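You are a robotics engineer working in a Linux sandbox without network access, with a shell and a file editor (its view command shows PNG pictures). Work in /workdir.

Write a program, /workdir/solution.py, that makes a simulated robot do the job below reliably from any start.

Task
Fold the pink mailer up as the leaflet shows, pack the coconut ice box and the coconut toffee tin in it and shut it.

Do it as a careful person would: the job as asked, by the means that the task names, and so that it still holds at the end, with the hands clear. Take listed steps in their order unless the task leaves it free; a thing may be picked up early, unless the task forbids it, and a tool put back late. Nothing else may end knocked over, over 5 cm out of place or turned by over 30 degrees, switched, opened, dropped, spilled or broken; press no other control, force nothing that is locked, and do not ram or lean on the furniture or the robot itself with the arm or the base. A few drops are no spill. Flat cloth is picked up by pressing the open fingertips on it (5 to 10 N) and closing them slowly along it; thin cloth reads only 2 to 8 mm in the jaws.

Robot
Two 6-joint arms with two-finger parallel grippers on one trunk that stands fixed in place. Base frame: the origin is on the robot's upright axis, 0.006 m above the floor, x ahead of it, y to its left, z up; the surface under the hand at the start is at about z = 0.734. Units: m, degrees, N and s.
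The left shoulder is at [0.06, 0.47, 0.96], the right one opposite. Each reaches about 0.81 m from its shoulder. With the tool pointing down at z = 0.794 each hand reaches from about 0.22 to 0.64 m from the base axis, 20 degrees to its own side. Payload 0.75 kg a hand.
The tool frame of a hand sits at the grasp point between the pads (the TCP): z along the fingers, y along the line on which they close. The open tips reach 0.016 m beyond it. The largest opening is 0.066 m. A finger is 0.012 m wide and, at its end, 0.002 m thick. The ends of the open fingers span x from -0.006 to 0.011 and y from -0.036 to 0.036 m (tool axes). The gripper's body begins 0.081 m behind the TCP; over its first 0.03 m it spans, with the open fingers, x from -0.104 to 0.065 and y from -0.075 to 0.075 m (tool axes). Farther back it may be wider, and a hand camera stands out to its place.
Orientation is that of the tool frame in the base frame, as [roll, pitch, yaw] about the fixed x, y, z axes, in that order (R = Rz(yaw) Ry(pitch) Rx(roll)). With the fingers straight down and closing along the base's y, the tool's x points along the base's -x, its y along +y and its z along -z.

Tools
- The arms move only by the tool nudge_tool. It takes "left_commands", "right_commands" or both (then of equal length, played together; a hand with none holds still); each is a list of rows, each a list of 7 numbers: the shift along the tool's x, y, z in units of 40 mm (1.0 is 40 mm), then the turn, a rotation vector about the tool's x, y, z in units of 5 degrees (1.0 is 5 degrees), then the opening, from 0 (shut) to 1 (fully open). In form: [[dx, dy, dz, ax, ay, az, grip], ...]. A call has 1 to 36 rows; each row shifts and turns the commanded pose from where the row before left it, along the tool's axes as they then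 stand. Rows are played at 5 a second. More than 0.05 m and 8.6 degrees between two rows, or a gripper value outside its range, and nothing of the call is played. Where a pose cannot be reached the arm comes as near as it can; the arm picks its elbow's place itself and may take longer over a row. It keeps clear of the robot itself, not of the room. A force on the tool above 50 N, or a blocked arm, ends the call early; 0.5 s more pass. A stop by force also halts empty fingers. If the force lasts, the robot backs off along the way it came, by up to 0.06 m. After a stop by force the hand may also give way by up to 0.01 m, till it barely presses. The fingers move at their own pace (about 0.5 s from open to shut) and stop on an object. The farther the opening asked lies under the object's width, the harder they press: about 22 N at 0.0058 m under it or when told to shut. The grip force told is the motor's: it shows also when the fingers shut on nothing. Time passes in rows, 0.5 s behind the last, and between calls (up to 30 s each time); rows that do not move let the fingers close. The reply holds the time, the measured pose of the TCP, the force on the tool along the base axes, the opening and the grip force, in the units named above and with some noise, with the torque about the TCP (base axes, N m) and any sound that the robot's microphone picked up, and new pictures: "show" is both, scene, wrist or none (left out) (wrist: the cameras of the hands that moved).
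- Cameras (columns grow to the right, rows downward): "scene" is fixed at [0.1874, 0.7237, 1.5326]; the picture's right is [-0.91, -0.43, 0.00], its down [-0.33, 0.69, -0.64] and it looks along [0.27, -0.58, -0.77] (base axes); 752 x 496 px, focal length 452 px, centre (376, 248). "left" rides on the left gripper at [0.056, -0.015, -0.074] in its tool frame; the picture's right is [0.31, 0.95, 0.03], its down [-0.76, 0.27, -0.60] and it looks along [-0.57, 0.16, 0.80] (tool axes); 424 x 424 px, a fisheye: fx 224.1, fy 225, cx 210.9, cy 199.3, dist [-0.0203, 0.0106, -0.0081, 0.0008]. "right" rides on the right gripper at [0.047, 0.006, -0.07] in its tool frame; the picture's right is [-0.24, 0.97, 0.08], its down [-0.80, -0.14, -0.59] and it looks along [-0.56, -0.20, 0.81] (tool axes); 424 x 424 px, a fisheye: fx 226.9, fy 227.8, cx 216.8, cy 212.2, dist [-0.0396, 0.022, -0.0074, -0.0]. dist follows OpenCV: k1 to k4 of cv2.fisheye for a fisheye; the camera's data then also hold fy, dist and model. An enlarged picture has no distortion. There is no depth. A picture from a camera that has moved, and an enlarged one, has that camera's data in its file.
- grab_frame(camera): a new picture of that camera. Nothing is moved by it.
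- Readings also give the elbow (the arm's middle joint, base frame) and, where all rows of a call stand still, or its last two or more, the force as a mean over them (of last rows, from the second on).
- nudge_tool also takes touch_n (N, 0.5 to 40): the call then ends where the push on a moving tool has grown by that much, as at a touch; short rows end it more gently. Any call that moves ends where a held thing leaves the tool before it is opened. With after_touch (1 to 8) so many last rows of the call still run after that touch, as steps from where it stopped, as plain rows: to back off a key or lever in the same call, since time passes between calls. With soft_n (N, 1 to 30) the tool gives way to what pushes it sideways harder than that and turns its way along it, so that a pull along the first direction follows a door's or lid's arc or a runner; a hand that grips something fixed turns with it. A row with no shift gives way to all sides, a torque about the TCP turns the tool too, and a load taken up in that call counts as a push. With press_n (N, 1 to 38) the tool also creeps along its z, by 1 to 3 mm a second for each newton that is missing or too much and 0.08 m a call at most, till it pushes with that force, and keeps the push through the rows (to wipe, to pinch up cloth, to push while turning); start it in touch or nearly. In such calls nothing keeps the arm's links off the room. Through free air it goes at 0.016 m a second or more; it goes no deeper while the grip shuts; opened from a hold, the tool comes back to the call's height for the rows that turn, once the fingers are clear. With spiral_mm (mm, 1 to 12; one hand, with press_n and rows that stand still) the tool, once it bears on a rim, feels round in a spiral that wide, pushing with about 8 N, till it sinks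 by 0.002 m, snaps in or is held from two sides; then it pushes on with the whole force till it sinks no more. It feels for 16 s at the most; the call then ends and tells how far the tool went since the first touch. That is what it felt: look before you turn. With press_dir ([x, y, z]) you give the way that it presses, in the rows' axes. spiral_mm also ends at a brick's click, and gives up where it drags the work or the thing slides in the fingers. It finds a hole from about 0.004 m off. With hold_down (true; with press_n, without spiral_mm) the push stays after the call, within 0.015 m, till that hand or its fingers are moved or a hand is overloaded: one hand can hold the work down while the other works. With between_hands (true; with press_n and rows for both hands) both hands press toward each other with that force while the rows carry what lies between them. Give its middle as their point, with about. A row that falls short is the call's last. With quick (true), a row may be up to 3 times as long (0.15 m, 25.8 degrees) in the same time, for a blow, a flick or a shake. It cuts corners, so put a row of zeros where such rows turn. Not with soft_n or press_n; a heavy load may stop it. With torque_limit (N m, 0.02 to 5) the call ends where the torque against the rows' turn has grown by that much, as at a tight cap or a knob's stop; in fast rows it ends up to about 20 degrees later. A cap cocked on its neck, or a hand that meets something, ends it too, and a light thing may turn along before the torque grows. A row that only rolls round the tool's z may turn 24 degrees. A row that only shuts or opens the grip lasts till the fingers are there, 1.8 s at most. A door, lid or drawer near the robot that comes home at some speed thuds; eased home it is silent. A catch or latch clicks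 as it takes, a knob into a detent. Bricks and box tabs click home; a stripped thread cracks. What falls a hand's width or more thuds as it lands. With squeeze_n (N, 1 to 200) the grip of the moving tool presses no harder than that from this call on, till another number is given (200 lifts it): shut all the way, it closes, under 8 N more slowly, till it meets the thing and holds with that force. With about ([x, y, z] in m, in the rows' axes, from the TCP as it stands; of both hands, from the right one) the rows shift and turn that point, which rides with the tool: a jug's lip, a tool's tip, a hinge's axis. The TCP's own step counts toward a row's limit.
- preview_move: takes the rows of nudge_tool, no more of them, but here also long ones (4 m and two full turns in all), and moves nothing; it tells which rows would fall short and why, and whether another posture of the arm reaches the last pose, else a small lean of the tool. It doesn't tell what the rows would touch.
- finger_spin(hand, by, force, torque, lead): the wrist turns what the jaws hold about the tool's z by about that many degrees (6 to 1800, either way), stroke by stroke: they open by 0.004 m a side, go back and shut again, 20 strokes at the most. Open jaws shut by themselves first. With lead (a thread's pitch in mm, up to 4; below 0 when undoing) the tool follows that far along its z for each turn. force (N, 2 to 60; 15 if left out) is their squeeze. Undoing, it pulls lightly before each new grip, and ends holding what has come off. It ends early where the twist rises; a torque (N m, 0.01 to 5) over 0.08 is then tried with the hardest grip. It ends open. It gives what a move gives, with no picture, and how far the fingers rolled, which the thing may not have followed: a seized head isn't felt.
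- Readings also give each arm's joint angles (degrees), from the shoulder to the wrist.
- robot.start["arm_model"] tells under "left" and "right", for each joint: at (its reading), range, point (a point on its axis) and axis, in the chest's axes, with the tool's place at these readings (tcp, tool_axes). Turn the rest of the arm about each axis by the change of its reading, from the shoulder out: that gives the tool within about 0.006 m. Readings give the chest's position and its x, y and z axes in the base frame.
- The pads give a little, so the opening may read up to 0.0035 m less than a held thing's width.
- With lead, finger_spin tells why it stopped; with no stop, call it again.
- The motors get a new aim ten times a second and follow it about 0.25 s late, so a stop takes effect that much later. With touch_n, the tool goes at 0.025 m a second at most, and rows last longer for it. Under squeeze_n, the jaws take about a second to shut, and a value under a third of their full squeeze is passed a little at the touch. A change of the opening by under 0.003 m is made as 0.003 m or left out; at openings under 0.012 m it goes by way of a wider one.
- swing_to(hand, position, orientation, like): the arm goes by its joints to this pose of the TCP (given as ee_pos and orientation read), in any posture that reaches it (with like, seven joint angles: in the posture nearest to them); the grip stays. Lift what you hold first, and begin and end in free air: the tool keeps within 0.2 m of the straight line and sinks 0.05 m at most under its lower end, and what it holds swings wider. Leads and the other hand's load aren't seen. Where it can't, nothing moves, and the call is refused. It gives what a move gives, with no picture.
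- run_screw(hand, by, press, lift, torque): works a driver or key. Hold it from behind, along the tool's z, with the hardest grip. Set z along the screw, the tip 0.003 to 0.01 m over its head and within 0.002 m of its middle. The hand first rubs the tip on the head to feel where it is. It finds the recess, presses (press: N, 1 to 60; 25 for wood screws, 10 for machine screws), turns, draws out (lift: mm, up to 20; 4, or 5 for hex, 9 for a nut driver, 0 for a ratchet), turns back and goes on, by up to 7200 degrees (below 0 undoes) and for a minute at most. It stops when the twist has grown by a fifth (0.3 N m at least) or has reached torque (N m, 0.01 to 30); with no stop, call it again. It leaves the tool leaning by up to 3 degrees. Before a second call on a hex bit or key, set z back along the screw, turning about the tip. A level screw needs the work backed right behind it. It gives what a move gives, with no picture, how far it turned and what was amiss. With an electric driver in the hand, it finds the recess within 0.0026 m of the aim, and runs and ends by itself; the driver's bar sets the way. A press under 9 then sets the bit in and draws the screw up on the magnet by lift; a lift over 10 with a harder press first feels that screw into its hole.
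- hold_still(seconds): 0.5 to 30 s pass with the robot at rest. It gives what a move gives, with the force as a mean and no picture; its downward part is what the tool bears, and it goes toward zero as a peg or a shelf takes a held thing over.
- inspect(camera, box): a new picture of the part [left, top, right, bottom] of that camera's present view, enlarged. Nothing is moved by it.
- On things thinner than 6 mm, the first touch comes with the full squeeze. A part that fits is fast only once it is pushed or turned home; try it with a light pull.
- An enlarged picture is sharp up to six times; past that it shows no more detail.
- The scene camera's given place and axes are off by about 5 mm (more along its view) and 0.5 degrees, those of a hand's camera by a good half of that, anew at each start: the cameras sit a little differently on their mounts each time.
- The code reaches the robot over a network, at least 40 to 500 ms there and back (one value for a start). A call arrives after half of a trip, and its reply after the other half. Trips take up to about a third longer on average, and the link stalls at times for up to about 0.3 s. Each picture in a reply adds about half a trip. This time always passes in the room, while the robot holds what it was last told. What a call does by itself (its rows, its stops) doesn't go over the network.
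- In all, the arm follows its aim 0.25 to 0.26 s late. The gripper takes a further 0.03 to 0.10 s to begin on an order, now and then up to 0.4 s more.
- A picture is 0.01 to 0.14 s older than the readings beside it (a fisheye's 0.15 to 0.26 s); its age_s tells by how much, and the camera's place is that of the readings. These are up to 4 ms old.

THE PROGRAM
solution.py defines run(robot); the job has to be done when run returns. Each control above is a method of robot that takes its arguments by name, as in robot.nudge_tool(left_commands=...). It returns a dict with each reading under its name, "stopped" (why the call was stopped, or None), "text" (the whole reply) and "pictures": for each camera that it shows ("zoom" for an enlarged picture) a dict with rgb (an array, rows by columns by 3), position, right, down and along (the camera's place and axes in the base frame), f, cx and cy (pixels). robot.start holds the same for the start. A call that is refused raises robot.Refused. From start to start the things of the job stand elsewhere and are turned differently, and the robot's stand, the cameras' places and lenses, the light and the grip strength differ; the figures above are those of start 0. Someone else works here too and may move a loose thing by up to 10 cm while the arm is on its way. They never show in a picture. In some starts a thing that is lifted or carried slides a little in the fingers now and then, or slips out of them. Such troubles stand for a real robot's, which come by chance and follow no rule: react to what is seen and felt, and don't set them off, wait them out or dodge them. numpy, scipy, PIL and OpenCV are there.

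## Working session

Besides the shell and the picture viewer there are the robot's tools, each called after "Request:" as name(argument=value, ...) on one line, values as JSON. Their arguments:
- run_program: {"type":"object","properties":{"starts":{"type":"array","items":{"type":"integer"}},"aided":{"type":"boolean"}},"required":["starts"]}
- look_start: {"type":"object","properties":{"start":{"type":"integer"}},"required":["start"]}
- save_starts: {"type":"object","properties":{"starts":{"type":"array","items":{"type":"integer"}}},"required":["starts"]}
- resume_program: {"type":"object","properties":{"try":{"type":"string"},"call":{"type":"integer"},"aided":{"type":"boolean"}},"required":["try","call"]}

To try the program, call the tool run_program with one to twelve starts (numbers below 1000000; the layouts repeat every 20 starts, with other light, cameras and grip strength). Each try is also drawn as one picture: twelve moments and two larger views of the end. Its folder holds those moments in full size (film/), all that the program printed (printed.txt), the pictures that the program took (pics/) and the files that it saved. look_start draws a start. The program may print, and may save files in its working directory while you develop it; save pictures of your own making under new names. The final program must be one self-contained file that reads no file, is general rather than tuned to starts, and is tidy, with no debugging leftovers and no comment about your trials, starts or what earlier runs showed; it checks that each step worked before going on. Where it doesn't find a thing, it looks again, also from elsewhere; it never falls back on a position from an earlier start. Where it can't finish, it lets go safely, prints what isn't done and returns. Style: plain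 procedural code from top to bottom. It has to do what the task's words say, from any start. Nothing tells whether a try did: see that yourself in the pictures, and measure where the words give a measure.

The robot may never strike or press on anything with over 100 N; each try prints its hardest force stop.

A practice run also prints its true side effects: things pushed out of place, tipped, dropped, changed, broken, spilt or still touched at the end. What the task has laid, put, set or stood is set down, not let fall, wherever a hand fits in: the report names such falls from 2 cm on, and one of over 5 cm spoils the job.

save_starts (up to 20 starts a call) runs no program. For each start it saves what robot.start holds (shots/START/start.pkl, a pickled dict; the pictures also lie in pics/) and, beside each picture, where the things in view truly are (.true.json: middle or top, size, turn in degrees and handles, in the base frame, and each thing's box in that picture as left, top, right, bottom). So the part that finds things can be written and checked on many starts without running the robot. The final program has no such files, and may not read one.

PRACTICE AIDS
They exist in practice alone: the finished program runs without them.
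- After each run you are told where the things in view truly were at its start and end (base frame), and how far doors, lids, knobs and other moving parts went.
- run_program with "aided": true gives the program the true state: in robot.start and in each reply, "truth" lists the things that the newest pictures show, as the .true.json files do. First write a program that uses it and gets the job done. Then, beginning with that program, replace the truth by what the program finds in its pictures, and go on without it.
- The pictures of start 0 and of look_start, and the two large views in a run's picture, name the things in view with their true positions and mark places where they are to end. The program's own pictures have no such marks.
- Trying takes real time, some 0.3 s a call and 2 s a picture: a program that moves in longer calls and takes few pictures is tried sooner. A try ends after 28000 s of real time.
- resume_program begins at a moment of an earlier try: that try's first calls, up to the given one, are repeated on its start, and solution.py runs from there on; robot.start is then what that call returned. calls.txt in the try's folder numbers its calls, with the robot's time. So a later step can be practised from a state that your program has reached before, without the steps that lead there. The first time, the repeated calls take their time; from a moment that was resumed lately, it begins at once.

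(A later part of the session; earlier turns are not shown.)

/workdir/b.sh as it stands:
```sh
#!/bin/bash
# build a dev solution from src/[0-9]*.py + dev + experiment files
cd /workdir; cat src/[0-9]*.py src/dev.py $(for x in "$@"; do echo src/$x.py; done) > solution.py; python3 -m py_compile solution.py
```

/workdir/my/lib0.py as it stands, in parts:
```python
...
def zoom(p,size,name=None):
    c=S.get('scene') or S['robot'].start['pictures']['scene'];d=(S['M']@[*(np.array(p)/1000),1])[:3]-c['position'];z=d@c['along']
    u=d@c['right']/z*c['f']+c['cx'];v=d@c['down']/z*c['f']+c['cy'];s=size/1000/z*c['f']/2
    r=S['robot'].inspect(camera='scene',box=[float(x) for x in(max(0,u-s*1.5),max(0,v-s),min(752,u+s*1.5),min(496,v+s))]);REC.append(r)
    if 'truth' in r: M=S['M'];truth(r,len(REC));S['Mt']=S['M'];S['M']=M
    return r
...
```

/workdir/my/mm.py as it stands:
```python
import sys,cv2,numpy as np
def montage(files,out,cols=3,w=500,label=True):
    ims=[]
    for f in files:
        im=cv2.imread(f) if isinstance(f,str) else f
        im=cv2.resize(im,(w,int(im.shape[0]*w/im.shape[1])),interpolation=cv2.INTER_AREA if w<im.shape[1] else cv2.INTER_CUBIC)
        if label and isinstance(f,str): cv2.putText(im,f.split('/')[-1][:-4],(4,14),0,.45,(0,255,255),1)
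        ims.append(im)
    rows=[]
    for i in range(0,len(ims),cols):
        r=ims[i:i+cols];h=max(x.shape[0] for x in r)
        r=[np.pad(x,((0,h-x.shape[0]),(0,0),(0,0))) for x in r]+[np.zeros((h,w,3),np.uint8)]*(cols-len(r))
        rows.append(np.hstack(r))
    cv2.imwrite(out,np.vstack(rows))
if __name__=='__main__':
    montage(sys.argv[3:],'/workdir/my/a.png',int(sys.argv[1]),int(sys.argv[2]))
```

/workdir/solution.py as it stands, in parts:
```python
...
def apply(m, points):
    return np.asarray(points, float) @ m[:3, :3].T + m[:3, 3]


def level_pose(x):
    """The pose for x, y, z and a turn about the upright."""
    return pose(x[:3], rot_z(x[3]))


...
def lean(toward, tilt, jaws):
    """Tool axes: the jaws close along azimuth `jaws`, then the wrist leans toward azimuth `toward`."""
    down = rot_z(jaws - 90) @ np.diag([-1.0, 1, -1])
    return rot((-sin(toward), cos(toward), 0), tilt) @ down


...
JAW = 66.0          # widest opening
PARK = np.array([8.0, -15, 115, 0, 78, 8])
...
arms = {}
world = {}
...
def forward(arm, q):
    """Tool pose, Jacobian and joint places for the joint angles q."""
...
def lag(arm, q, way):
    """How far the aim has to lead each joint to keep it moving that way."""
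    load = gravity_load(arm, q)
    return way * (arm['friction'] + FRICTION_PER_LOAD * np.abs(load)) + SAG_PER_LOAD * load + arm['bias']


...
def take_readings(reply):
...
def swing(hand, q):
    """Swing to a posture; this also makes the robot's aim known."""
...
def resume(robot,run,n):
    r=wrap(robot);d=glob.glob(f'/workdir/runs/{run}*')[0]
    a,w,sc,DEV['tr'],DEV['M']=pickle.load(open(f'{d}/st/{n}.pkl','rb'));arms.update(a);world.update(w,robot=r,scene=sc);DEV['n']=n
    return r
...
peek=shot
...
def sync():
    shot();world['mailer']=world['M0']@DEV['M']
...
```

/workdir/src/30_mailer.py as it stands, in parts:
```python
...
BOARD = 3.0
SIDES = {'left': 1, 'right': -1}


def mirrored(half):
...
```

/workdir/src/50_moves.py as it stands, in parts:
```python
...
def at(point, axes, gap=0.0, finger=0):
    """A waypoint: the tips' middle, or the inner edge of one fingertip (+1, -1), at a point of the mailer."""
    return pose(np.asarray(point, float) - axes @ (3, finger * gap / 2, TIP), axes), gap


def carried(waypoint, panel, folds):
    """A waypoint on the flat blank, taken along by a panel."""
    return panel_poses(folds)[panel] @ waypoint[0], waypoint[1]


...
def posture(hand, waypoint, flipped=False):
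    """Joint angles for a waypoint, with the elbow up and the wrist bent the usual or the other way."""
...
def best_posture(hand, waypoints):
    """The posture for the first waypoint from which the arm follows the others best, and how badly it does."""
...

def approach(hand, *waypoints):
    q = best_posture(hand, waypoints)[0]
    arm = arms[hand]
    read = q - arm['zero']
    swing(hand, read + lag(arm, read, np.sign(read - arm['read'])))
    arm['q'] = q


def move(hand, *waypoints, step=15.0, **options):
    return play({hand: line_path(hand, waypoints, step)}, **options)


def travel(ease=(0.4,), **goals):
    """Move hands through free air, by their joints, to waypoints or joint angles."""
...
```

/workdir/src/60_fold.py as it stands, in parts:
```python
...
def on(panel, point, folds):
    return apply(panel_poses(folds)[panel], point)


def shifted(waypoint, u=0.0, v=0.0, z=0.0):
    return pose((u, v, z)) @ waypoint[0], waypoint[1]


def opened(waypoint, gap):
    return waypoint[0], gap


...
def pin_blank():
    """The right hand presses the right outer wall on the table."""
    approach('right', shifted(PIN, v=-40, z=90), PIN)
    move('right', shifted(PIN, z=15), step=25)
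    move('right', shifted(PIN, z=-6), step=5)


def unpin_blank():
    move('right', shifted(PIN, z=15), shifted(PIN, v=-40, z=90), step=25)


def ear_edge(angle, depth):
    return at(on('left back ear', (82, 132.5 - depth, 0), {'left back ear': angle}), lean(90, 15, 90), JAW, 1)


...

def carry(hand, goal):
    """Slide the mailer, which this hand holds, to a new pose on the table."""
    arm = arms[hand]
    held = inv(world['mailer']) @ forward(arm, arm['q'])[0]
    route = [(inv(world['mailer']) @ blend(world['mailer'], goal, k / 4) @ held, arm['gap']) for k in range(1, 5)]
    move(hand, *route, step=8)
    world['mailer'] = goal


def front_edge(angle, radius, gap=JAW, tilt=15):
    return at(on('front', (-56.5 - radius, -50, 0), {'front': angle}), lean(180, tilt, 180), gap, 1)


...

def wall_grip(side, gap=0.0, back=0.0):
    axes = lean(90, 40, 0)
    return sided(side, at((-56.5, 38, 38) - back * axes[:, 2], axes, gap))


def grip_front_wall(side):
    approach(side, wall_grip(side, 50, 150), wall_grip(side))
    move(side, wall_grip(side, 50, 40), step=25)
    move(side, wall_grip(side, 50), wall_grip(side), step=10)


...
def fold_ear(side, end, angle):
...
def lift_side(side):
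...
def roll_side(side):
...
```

Request:
resume_program(try="011_start18", call=75, aided=true)

```text
start 18: the program ran to its end; ended at 266 s after 34 calls; force stops 0; side effects: none; picture: runs/017_start18/film.png
truly, at the start (base frame, m): pink mailer middle [0.323, 0.063, 0.733], turned -85.0 degrees; coconut ice box middle [0.456, -0.249, 0.745], turned -77.0 degrees; pink mailer inside top [0.327, 0.063, 0.734], turned -85.0 degrees; coconut toffee tin middle [0.392, -0.268, 0.745], turned -129.0 degrees; black sweets tray middle [0.434, -0.258, 0.737], turned -94.0 degrees; pink mailer back wall middle [0.411, 0.071, 0.733], turned to -0.0 degrees (shut 90.0, open 0.0); pink mailer left outer wall middle [0.312, 0.177, 0.733], turned to -0.0 degrees (shut 90.0, open 0.0); pink mailer left back ear middle [0.399, 0.175, 0.733], turned to 0.0 degrees (shut 90.0, open 0.0); pink mailer front wall middle [0.236, 0.054, 0.733], turned to 0.0 degrees (shut 90.0, open 0.0); pink mailer left wall top middle [0.309, 0.212, 0.733], turned to 0.0 degrees (shut 90.0, open 0.0); pink mailer left front ear middle [0.227, 0.159, 0.733], turned to -0.0 degrees (shut 90.0, open 0.0); pink mailer left inner wall middle [0.306, 0.246, 0.733], turned to 0.0 degrees (shut 90.0, open 0.0); pink mailer right inner wall middle [0.34, -0.121, 0.733], turned to 0.0 degrees (shut 90.0, open 0.0); pink mailer right outer wall middle [0.334, -0.052, 0.733], turned to -0.0 degrees (shut 90.0, open 0.0); pink mailer right back ear middle [0.419, -0.034, 0.733], turned to 0.0 degrees (shut 90.0, open 0.0); pink mailer lid middle [0.497, 0.079, 0.733], turned to -0.0 degrees (shut 90.0, open 0.0)
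truly, at the end (base frame, m): pink mailer middle [0.388, 0.071, 0.733], turned -88.0 degrees; coconut ice box middle [0.456, -0.249, 0.745], turned -77.0 degrees; pink mailer inside top [0.392, 0.071, 0.734], turned -88.0 degrees; coconut toffee tin middle [0.392, -0.268, 0.745], turned -129.0 degrees; pink mailer right inner wall middle [0.395, -0.113, 0.733], turned to 0.3 degrees (shut 90.0, open 0.0); pink mailer right wall top middle [0.393, -0.079, 0.733], turned to 0.8 degrees (shut 90.0, open 0.0); pink mailer right lid wing middle [0.468, -0.022, 0.849], turned to 0.1 degrees (shut 90.0, open 0.0); pink mailer right outer wall middle [0.392, -0.044, 0.733], turned to -0.0 degrees (shut 90.0, open 0.0); pink mailer right back ear middle [0.46, -0.031, 0.761], turned to -16.4 degrees (shut 90.0, open 0.0); pink mailer left lid wing middle [0.449, 0.164, 0.852], turned to 32.3 degrees (shut 90.0, open 0.0); pink mailer right front ear middle [0.305, -0.037, 0.734], turned to 1.2 degrees (shut 90.0, open 0.0); pink mailer left wall top middle [0.383, 0.22, 0.733], turned to 0.3 degrees (shut 90.0, open 0.0); pink mailer left front ear middle [0.298, 0.172, 0.733], turned to 0.1 degrees (shut 90.0, open 0.0); pink mailer left inner wall middle [0.382, 0.255, 0.733], turned to 0.3 degrees (shut 90.0, open 0.0); black sweets tray middle [0.434, -0.258, 0.737], turned -94.0 degrees; pink mailer left outer wall middle [0.384, 0.186, 0.733], turned to 0.0 degrees (shut 90.0, open 0.0)
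truly, parts that move: pink mailer back wall turns from 90 (shut) to 0 (open) degrees: -0 at the start, -0 to 149.4 on the way, 80.4 at the end; pink mailer left outer wall turns from 90 (shut) to 0 (open) degrees: -0 at the start, -0 to 0.3 on the way, 0 at the end; pink mailer left back ear turns from 90 (shut) to 0 (open) degrees: 0 at the start, -40.3 to 81.1 on the way, -2.5 at the end; pink mailer front wall turns from 90 (shut) to 0 (open) degrees: 0 at the start, 0 to 0.6 on the way, 0.5 at the end; pink mailer left wall top turns from 90 (shut) to 0 (open) degrees: 0 at the start, 0 to 0.3 on the way, 0.3 at the end; pink mailer left front ear turns from 90 (shut) to 0 (open) degrees: -0 at the start, -0 to 0.1 on the way, 0.1 at the end; pink mailer left inner wall turns from 90 (shut) to 0 (open) degrees: 0 at the start, 0 to 0.3 on the way, 0.3 at the end; pink mailer right inner wall turns from 90 (shut) to 0 (open) degrees: 0 at the start, 0 to 0.4 on the way, 0.3 at the end
```

```bash
cd /workdir && cat > M <<'E'
#!/bin/bash
cd /workdir; d=$(ls -d runs/* | tail -1); python3 my/mm.py ${1:-3} ${2:-400} $d/pics/*zoom.png
E
chmod +x M; W=330 ./L; ./M
```

```text
/workdir/runs/017_start18
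77 160s  r [  -0. -142.   21.] err [-0.7 -2.6 -2.9] F [-4 -2  3] w55.2 [  41   35  112   76   31 -120] 
78 162s  r [   0. -142.    0.] err [ 2.  -0.1  7.6] F [-12 -16  22] w55.7 [  41   37  111   80   31 -124] 
80 165s  l [ 82.  106.6  20.5] err [-2.8  0.9 -2.9] F [-1  0  2] w66.1 [ 37  32 106  19  33  28] 
81 172s  l [82.  57.7 55.6] err [1.7 0.8 4.9] F [-5  5  5] w66.1 [42 31 96 13 42 38] 
      T 82 ([0.323, 0.063, 0.733], 5.0, 0) LBE=81 RT=1
83 174s  l [ 88.  120.2 128.8] err [-1.1  0.4  0.3] F [-4  3  1] w40.0 [22 31 92 40 74  3] 
85 183s  l [88.  94.9 22.8] err [ 0.2  2.3 -2.3] F [-6  7  4] w2.0 [  25   46   90 -135  -64  174] 
86 191s  l [34.7 99.6 29.9] err [3.9 1.7 0.8] F [ 5  0 -2] w2.5 [ 36  27 133 -57 -30 -53] 
      T 88 ([0.324, 0.063, 0.733], 5.0, 0) back=149 LBE=-40 RFE=1 RBE=-34 RT=1
89 208s  l [ 56.5 106.   33. ] err [-1.3  2.6 -2.6] F [-2  4  3] w1.7 [ 21  40 126 -75 -58  18] 
90 209s  r [   0. -182.   96.] err [ 0.3 -0.1  0.7] F [ 4  3 -3] w55.2 [  36   21  117   62   37 -108] 
91 212s  l [127.8 108.5  33. ] err [-1.2 -1.6 -1.2] F [-4  1  2] w1.7 [ 16  45 107 -93 -60  35] 
92 216s  l [ 56.5 170.  113. ] err [-0.7 -0.4  0.5] F [ 4 -1 -4] w29.7 [   6   31  113 -105  -66   43] 
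      T 93 ([0.387, 0.07, 0.733], 2.0, 0) LBE=-2 RFE=1 RBE=-17 RT=1
95 219s  r [  -0. -142.   21.] err [-0.6 -2.9  0.6] F [-4 -3  2] w55.2 [  37   39  101   67   33 -109] 
96 221s  r [  -0. -142.    0.] err [ 2.9 -0.   7.6] F [-6 -9 14] w55.2 [  37   42  100   70   33 -113] 
98 229s  l [-94.6 -50.   20.5] err [-0.4  0.4  2.7] F [ 0 -1  2] w66.1 [ 70  42  84 158 -49  -4] 
99 231s  l [-79.6 -50.    8.5] err [-6.5 -1.8  1.2] F [-8 10  6] w66.1 [ 69  45  82 159 -49  -6] 
100 235s  l [-35.7 -50.   63.9] err [-0.4 -0.2 -0.6] F [-3  6  2] w66.1 [ 64  42  76 161 -56 -13] 
      T 101 ([0.388, 0.07, 0.733], 2.0, 0) front=1 back=80 lid=-0 LW=32 RFE=1 RBE=-16 RT=1
102 237s  l [-90.7 -50.   63.5] err [ 1.7 -1.7 -0.1] F [ 2 -7 -2] w66.1 [ 69  39  82 160 -55  -6] 
      T 103 ([0.388, 0.07, 0.733], 2.0, 0) front=1 back=80 lid=-0 RFE=1 RBE=-16 RT=1
104 245s  l [  3.1 -50.   30. ] err [-0.  -1.9  0.2] F [-3  6  2] w31.4 [ 63  47  75 148 -49  -4] 
      T 106 ([0.388, 0.071, 0.733], 2.0, 0) front=0 back=80 lid=-0 LBE=-2 LW=32 RFE=1 RBE=-16 RT=1
107 264s  l [-50.9 150.  154.4] err [ 1.9 -0.6 -1.4] F [ 3 -4 -1] w49.8 [ 50   4 118 162 -48 -26] 
108 265s  r [   0. -182.   96.] err [-1.4  0.2  0.3] F [ 4  4 -3] w55.2 [  33   26  106   57   40 -101] 
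      T 109 ([0.388, 0.071, 0.733], 2.0, 0) LW=32 RFE=1 RBE=-16 RT=1
```

View /workdir/my/a.png

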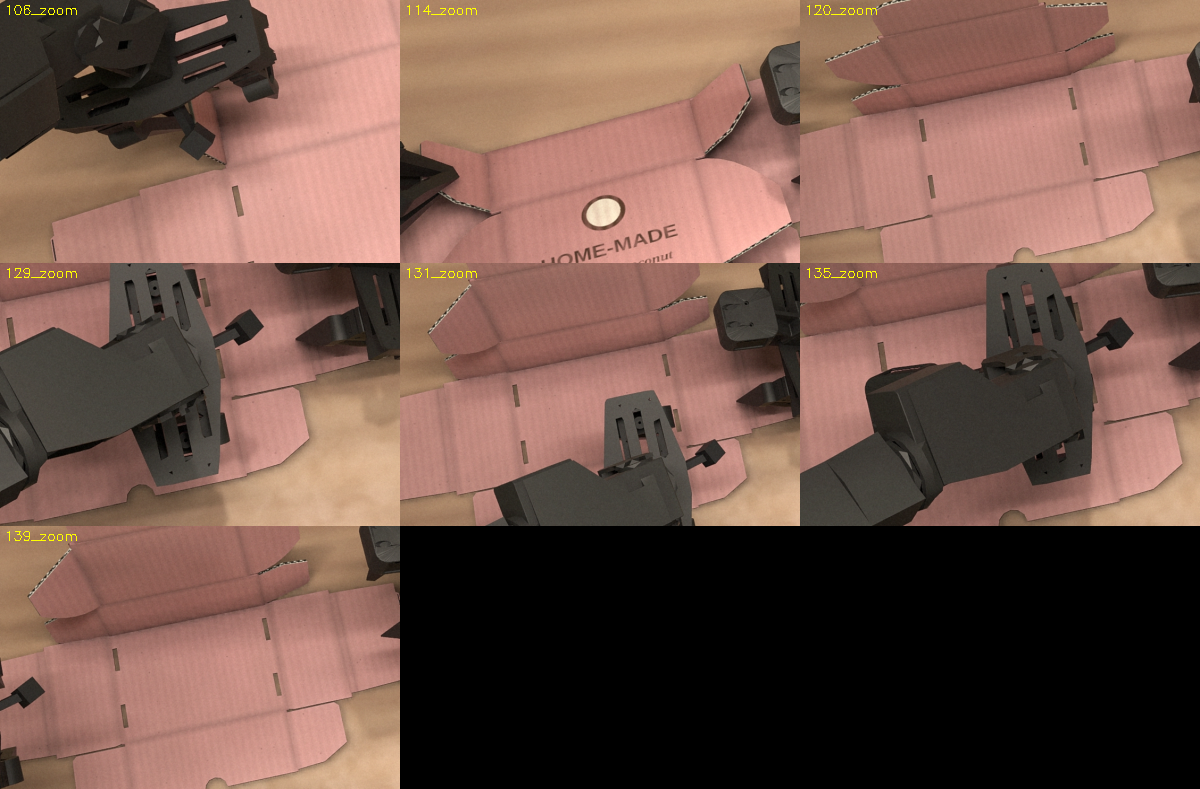

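```bash
cd /workdir
python3 - <<'E'
p='src/50_moves.py';s=open(p).read()
a=s.index("def approach");b=s.index("def move(hand")
s=s[:a]+'''def approach(hand, *waypoints):
    """Swing to the first waypoint; the wrist is turned over well away from the work."""
    arm = arms[hand]
    q = best_posture(hand, waypoints)[0]
    read = q - arm['zero']
    if read[4] * arm['read'][4] < 0 or abs(read[3] - arm['read'][3]) > 110:
        swing(hand, np.r_[PARK[:3], arm['read'][3:]])
        swing(hand, np.r_[PARK[:3], read[3:]])
    swing(hand, read + lag(arm, read, np.sign(read - arm['read'])))
    arm['q'] = q


'''+s[b:]
open(p,'w').write(s)
p='src/60_fold.py';s=open(p).read()
a=s.index("def ear_edge");b=s.index("def carry")
s=s[:a]+'''def ended(end, waypoint):
    """A waypoint at the mailer's back, mirrored if it is meant for the front."""
    return np.diag([ENDS[end], 1, 1, 1]) @ waypoint[0] @ np.diag([1, ENDS[end], 1, 1]), waypoint[1]


def ear_edge(end, angle, depth):
    point = on('left back ear', (82 * ENDS[end], 132.5 - depth, 0), {'left back ear': angle})
    return at(point, lean(90, 15, 90), JAW, 1)


def ear_grip(end, wall, ear, slant, gap=0.0, v=106):
    flat = at((86, v, BOARD / 2), lean(90 - slant, 90, 90 - slant), gap)
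    return ended(end, carried(flat, 'left back ear', {'back': wall, 'left back ear': ear}))


def lift_ear(end):
    start = ear_edge(end, 0, -6)
    approach('left', shifted(start, v=80, z=80), start)
    move('left', shifted(start, z=12), step=25)
    move('left', start, ear_edge(end, 0, 5), *[ear_edge(end, a, 6) for a in range(10, 91, 10)], step=4)
    peek((80 * ENDS[end], 100, 20), 200)
    move('left', ear_edge(end, 70, -10), ear_edge(end, 45, -25), ear_edge(end, 35, -110), step=20)


def raise_wall(end):
    first = -10 if end == 'front' else 5
    lift = [ear_grip(end, wall, ear, first) for wall, ear in ((0, 55), (15, 50), (30, 45), (42, 40))]
    over = [ear_grip(end, wall, np.interp(wall, (42, 90, 125, 152), (40, 0, -18, -41)), 28)
            for wall in (42, *range(50, 161, 10))]
    before = ear_grip(end, 0, 50, first, 40, 150)
    approach('left', shifted(before, v=60, z=50), *lift, *over[::3])
    move('left', before, ear_grip(end, 0, 50, first, 40), ear_grip(end, 0, 50, first))
    move('left', *lift, opened(lift[-1], 7), opened(over[0], 7), over[0], over[0], over[0], step=6)
    peek((60 * ENDS[end], 80, 20), 200)
    move('left', *over, step=6)
    take_readings(world['robot'].hold_still(seconds=12))
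    peek((40 * ENDS[end], 0, 20), 200)
    move('left', *over[:4:-1], step=6)


def release_ear(end):
    out = ear_grip(end, 90, 0, 28, 30, 170)
    move('left', ear_grip(end, 90, 0, 28, 30), out, shifted(out, v=40, z=60), step=20)


'''+s[b:]
a=s.index("def front_edge");b=s.index("def wall_grip")
s=s[:a]+s[b:]
open(p,'w').write(s)
p='src/30_mailer.py';s=open(p).read();s=s.replace("'right': -1}\n","'right': -1}\nENDS = {'back': 1, 'front': -1}\n");open(p,'w').write(s)
E
cat > src/x3.py <<'E'
def run(robot):
    robot=resume(robot,'017',92);sync()
    pin_blank();lift_ear('front');raise_wall('front');unpin_blank();release_ear('front');sync()
    grip_front_wall('right');sync()
    fold_ear('left','back',160);fold_ear('left','front',160);sync();lift_side('left');sync();roll_side('left')
E
./b.sh xc x3; cat > my/t.py <<'E'
exec(open('/workdir/solution.py').read())
a,w,*_=pickle.load(open('runs/011_start18/st/75.pkl','rb'));arms.update(a);world.update(w)
B=np.array([(x,y,z) for x in(-45,30) for y in(-75,75) for z in(-81,-110)]+[(65,y,-75) for y in(-25,15)]+[(-110,y,z) for y in(-22,22) for z in(-100,-140)])
for m in ((385,75,730,0),(340,130,730,10)):
  world['mailer']=level_pose(m)
  for e,f in (('front',-10),('back',5)):
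    W=[ear_grip(e,*k) for k in((0,50,f),(42,40,f),(42,40,28),(90,0,28),(125,-18,28),(160,-41,28))]
    print(best_posture('left',W),[apply(w[0],B)[:,2].min().round().item() for w in W],[forward(arms['left'],posture('left',w,True)[0])[2][4].round().astype(int).tolist() for w in W])
E
python3 my/t.py
```

```text
(array([  30.5,   29.8,  127.3, -102.1,  -40.3,  -42.9]), np.float64(0.00808343116228336)) [43.0, 5.0, 52.0, 19.0, 25.0, 42.0] [[334, 309, 915], [435, 338, 842], [322, 320, 924], [328, 370, 865], [351, 360, 879], [406, 317, 910]]
(array([  20.3,   44.7,   91.3, -124.3,  -49.8,  158.7]), np.float64(0.004743120399005047)) [44.0, 26.0, 52.0, 19.0, 25.0, 42.0] [[493, 310, 916], [376, 339, 881], [448, 320, 924], [442, 370, 865], [419, 360, 879], [364, 317, 910]]
(array([ 32.2,  23.7, 147.1, -73.5, -37.6, -64.9]), np.float64(0.0030325082179370392)) [43.0, 5.0, 52.0, 19.0, 25.0, 42.0] [[249, 351, 915], [344, 398, 842], [235, 360, 924], [233, 411, 865], [257, 404, 879], [318, 372, 910]]
(array([  14.6,   33. ,  118.4, -108.1,  -40.6,  140.8]), np.float64(0.0030599406666768614)) [44.0, 26.0, 52.0, 19.0, 25.0, 42.0] [[406, 380, 916], [285, 389, 881], [360, 382, 924], [344, 430, 865], [324, 416, 879], [277, 365, 910]]
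```

Request:
resume_program(try="017_start18", call=92, aided=true)

```text
start 18: the program ran to its end; ended at 368 s after 60 calls; force stops 0; side effects: gift front is still touched; picture: runs/018_start18/film.png
truly, at the start (base frame, m): pink mailer middle [0.323, 0.063, 0.733], turned -85.0 degrees; coconut ice box middle [0.456, -0.249, 0.745], turned -77.0 degrees; pink mailer inside top [0.327, 0.063, 0.734], turned -85.0 degrees; coconut toffee tin middle [0.392, -0.268, 0.745], turned -129.0 degrees; black sweets tray middle [0.434, -0.258, 0.737], turned -94.0 degrees; pink mailer back wall middle [0.411, 0.071, 0.733], turned to -0.0 degrees (shut 90.0, open 0.0); pink mailer left outer wall middle [0.312, 0.177, 0.733], turned to -0.0 degrees (shut 90.0, open 0.0); pink mailer left back ear middle [0.399, 0.175, 0.733], turned to 0.0 degrees (shut 90.0, open 0.0); pink mailer front wall middle [0.236, 0.054, 0.733], turned to 0.0 degrees (shut 90.0, open 0.0); pink mailer left wall top middle [0.309, 0.212, 0.733], turned to 0.0 degrees (shut 90.0, open 0.0); pink mailer left front ear middle [0.227, 0.159, 0.733], turned to -0.0 degrees (shut 90.0, open 0.0); pink mailer left inner wall middle [0.306, 0.246, 0.733], turned to 0.0 degrees (shut 90.0, open 0.0); pink mailer right inner wall middle [0.34, -0.121, 0.733], turned to 0.0 degrees (shut 90.0, open 0.0); pink mailer right outer wall middle [0.334, -0.052, 0.733], turned to -0.0 degrees (shut 90.0, open 0.0); pink mailer right back ear middle [0.419, -0.034, 0.733], turned to 0.0 degrees (shut 90.0, open 0.0); pink mailer lid middle [0.497, 0.079, 0.733], turned to -0.0 degrees (shut 90.0, open 0.0)
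truly, at the end (base frame, m): pink mailer middle [0.39, 0.067, 0.733], turned -87.0 degrees; coconut ice box middle [0.456, -0.249, 0.745], turned -77.0 degrees; pink mailer inside top [0.394, 0.067, 0.734], turned -87.0 degrees; coconut toffee tin middle [0.392, -0.268, 0.745], turned -129.0 degrees; pink mailer front wall middle [0.334, 0.064, 0.764], turned to 89.6 degrees (shut 90.0, open 0.0); pink mailer right front ear middle [0.33, -0.039, 0.763], turned to -23.5 degrees (shut 90.0, open 0.0); pink mailer right outer wall middle [0.397, -0.048, 0.733], turned to 0.4 degrees (shut 90.0, open 0.0); pink mailer right wall top middle [0.399, -0.082, 0.733], turned to 1.1 degrees (shut 90.0, open 0.0); pink mailer back wall middle [0.451, 0.071, 0.764], turned to 83.0 degrees (shut 90.0, open 0.0); pink mailer left front ear middle [0.354, 0.143, 0.763], turned to 94.1 degrees (shut 90.0, open 0.0); pink mailer left lid wing middle [0.456, 0.166, 0.85], turned to 1.4 degrees (shut 90.0, open 0.0); pink mailer right back ear middle [0.464, -0.033, 0.762], turned to -16.8 degrees (shut 90.0, open 0.0); pink mailer left inner wall middle [0.38, 0.251, 0.733], turned to -0.5 degrees (shut 90.0, open 0.0); pink mailer left wall top middle [0.382, 0.217, 0.733], turned to -0.4 degrees (shut 90.0, open 0.0); pink mailer lid middle [0.462, 0.071, 0.85], turned to -0.5 degrees (shut 90.0, open 0.0); pink mailer right lid wing middle [0.467, -0.024, 0.85], turned to 0.1 degrees (shut 90.0, open 0.0)
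truly, parts that move: pink mailer back wall turns from 90 (shut) to 0 (open) degrees: -0 at the start, -0 to 149.4 on the way, 83 at the end; pink mailer left outer wall turns from 90 (shut) to 0 (open) degrees: -0 at the start, -0 to 2.2 on the way, 0.5 at the end; pink mailer left back ear turns from 90 (shut) to 0 (open) degrees: 0 at the start, -40.3 to 158.6 on the way, 90.8 at the end; pink mailer front wall turns from 90 (shut) to 0 (open) degrees: 0 at the start, 0 to 152.3 on the way, 89.6 at the end; pink mailer left wall top turns from 90 (shut) to 0 (open) degrees: 0 at the start, -0.5 to 1.6 on the way, -0.4 at the end; pink mailer left front ear turns from 90 (shut) to 0 (open) degrees: -0 at the start, -45.1 to 162.2 on the way, 94.1 at the end; pink mailer left inner wall turns from 90 (shut) to 0 (open) degrees: 0 at the start, -0.6 to 1.4 on the way, -0.5 at the end; pink mailer right inner wall turns from 90 (shut) to 0 (open) degrees: 0 at the start, 0 to 0 on the way, -0 at the end
```

```bash
cd /workdir && W=230 ./L; ./M
```

```text
/workdir/runs/018_start18
      T 93 ([0.387, 0.07, 0.733], 2.0, 0) LBE=-2 RFE=1 RBE=-17 RT=1
95 219s  r [  -0. -142.   21.] err [-0.8 -2.9  0.1] F [-4 -2  2] w55.2 [  37   39  101   67   33 -110] 
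96 221s  r [  -0. -142.    0.] err [2.6 0.2 7.8] F [-10 -11  17] w56.0 [  37   42  100   70   33 -113] 
100 229s  l [-82.  106.6  20.5] err [-1.2 -0.1  2.4] F [-2  3  2] w66.1 [ 46  24 122  22  25  30] 
101 236s  l [-82.   49.6  56.5] err [ 1.5 -2.3  6.1] F [-2  4  8] w65.8 [ 52  23 111  14  34  44] 
      T 102 ([0.387, 0.07, 0.733], 2.0, 0) back=87 LFE=92 RFE=1 RBE=-17 RT=1
103 239s  l [-82.  182.1 102. ] err [-0.6 -0.6  0.6] F [ 3 -4 -2] w66.1 [ 36   4 131  18  37  26] 
107 249s  l [-86.   96.7  21.4] err [ 2.3  0.5 -0.4] F [-2  1  2] w1.7 [  34   30  127 -101  -38  -39] 
108 255s  l [-67.2  99.9  33.7] err [ 0.1  1.6 -1.4] F [3 5 0] w5.3 [ 33  26 131 -88 -35 -21] 
      T 109 ([0.384, 0.071, 0.735], 4.0, 1) front=19 LFE=47 LBE=-2 RFE=1 RBE=-17 RO=1 RT=1
110 263s  l [-34.6  99.6  27.6] err [-3.2  5.8 -2.1] F [-9 13  7] w2.8 [  26   35  114 -115  -49  132] 
      T 112 ([0.4, 0.069, 0.733], -1.0, 0) front=152 LFE=-45 LBE=-2 RFE=-44 RBE=-17 RO=-1 RT=1
113 280s  l [-56.5 106.   31. ] err [ 5.4  5.1 -2.7] F [2 8 2] w2.0 [ 23  38 132 -73 -58  15] 
114 282s  r [   0. -182.   96.] err [-1.7  0.3  1.4] F [ 5  3 -2] w55.2 [  33   26  107   57   39 -101] 
115 284s  l [-56.5 210.   91. ] err [ 0.1 -1.  -1.6] F [ 3 -1 -3] w30.0 [  3  23 140 -98 -62  22] 
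      T 116 ([0.389, 0.067, 0.733], 3.0, 0) LFE=0 LBE=-2 RFE=-24 RBE=-17 RT=1
118 288s  r [-56.5 -63.7  68.6] err [ 1.9 -2.3 -2.9] F [-4 -4  2] w49.0 [ 49  35  99  64  30 -96] 
119 290s  r [-56.5 -38.   38. ] err [ 0.6 -0.7 -2.8] F [-4 -5  3] w1.7 [ 51  41  94  66  28 -96] 
      T 120 ([0.389, 0.067, 0.733], 3.0, 0) front=90 back=86 LFE=0 RFE=-24 RBE=-17 RT=1
122 294s  l [ 81.8 113.5  28. ] err [-0.9  1.3  0.1] F [-3  3  3] w0.0 [ 17  43 104 -99 -51  45] 
123 300s  l [49.6 41.  28. ] err [8.5 8.  1.2] F [-3 10  5] w16.0 [ 27  43 104 -90 -45  45] 
      T 125 ([0.395, 0.063, 0.734], -1.0, 1) front=90 back=91 lid=-2 LFE=0 LBE=156 LW=-5 RFE=-24 RBE=-17 RO=0 RT=1
126 308s  l [ 42.4 155.2  78. ] err [-0.5 -0.7 -1. ] F [ 4 -2 -4] w55.4 [  13   30  117 -102  -53   43] 
128 311s  l [-81.8 113.5  28. ] err [-0.4  0.9 -2.2] F [-2  2  3] w0.0 [ 29  33 137 -68 -51  14] 
129 317s  l [-49.6  41.   28. ] err [ 1.   2.2 -1.8] F [0 1 0] w17.4 [ 36  36 123 -69 -44  27] 
      T 131 ([0.391, 0.067, 0.733], 3.0, 0) front=90 back=83 LFE=162 LBE=91 LW=1 RFE=-24 RBE=-17 RO=0 RT=1
132 326s  l [-42.4 155.2  78. ] err [-1.9 -0.2  0.8] F [ 3 -2 -4] w54.9 [ 17  22 136 -89 -51  30] 
      T 133 ([0.391, 0.067, 0.733], 3.0, 0) front=90 back=83 LFE=95 LBE=91 LW=1 RFE=-24 RBE=-17 RO=0 RT=1
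137 334s  l [  0.  189.3  23.3] err [-2.6 -1.7 -0.2] F [ 1 -1  2] w65.8 [ 26  25 121  36  30  -2] 
138 337s  l [ -0.  178.9  22.4] err [ 0.4  5.  -3.9] F [ 1  4 -3] w66.1 [ 26  26 119  35  30   0] 
139 342s  l [  0.   86.6 135.1] err [-0.7 -0.3 -0.8] F [-3  3  0] w65.8 [ 38  18 103  18  48  31] 
      T 140 ([0.391, 0.067, 0.733], 3.0, 0) front=90 back=83 lid=-0 LFE=95 LBE=91 LO=0 LW=1 RFE=-24 RBE=-17 RT=1
141 344s  l [  0.  172.8 111.9] err [-0.4 -1.3  0.8] F [ 5 -2 -1] w65.8 [ 28  13 116  24  43  15] 
      T 142 ([0.391, 0.067, 0.733], 3.0, 0) front=90 back=83 LFE=95 LBE=91 LO=0 LT=-0 LI=-1 LW=1 RFE=-24 RBE=-17 RT=1
144 355s  l [-15.   88.7 113.4] err [-0.5  1.  -0.3] F [-3  3  1] w0.0 [  39   17  110   24   41 -134] 
      T 145 ([0.39, 0.067, 0.733], 3.0, 0) front=90 back=83 lid=-0 LFE=95 LBE=91 LO=0 LT=-0 LW=1 RFE=-24 RBE=-17 RT=1
146 358s  l [-15.   62.5  59.3] err [ 0.9 -1.3  0.6] F [-1  2  2] w51.0 [  44   28  103   16   38 -144] 
148 362s  l [-15.   79.5  26.7] err [ 0.6  0.5 -0.5] F [-2  4  2] w8.1 [  48   35   95   -3   49 -126] 
      T 149 ([0.39, 0.067, 0.733], 3.0, 0) front=90 back=83 LFE=94 LBE=91 LO=0 LI=-0 LW=1 RFE=-24 RBE=-17 RT=1
150 363s  l [-15.   79.5  20.7] err [ 0.7 -0.4  1.3] F [-1  0  2] w8.1 [  48   36   95   -3   48 -127] 
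151 367s  l [-15.  199.5 126.7] err [ 0.9 -0.2 -1.2] F [ 5 -4 -1] w25.2 [  36   11  113   -3   55 -139] 
      T 152 ([0.39, 0.067, 0.733], 3.0, 0) front=90 back=83 lid=-0 LFE=94 LI=-0 LW=1 RFE=-24 RBE=-17 RT=1
```

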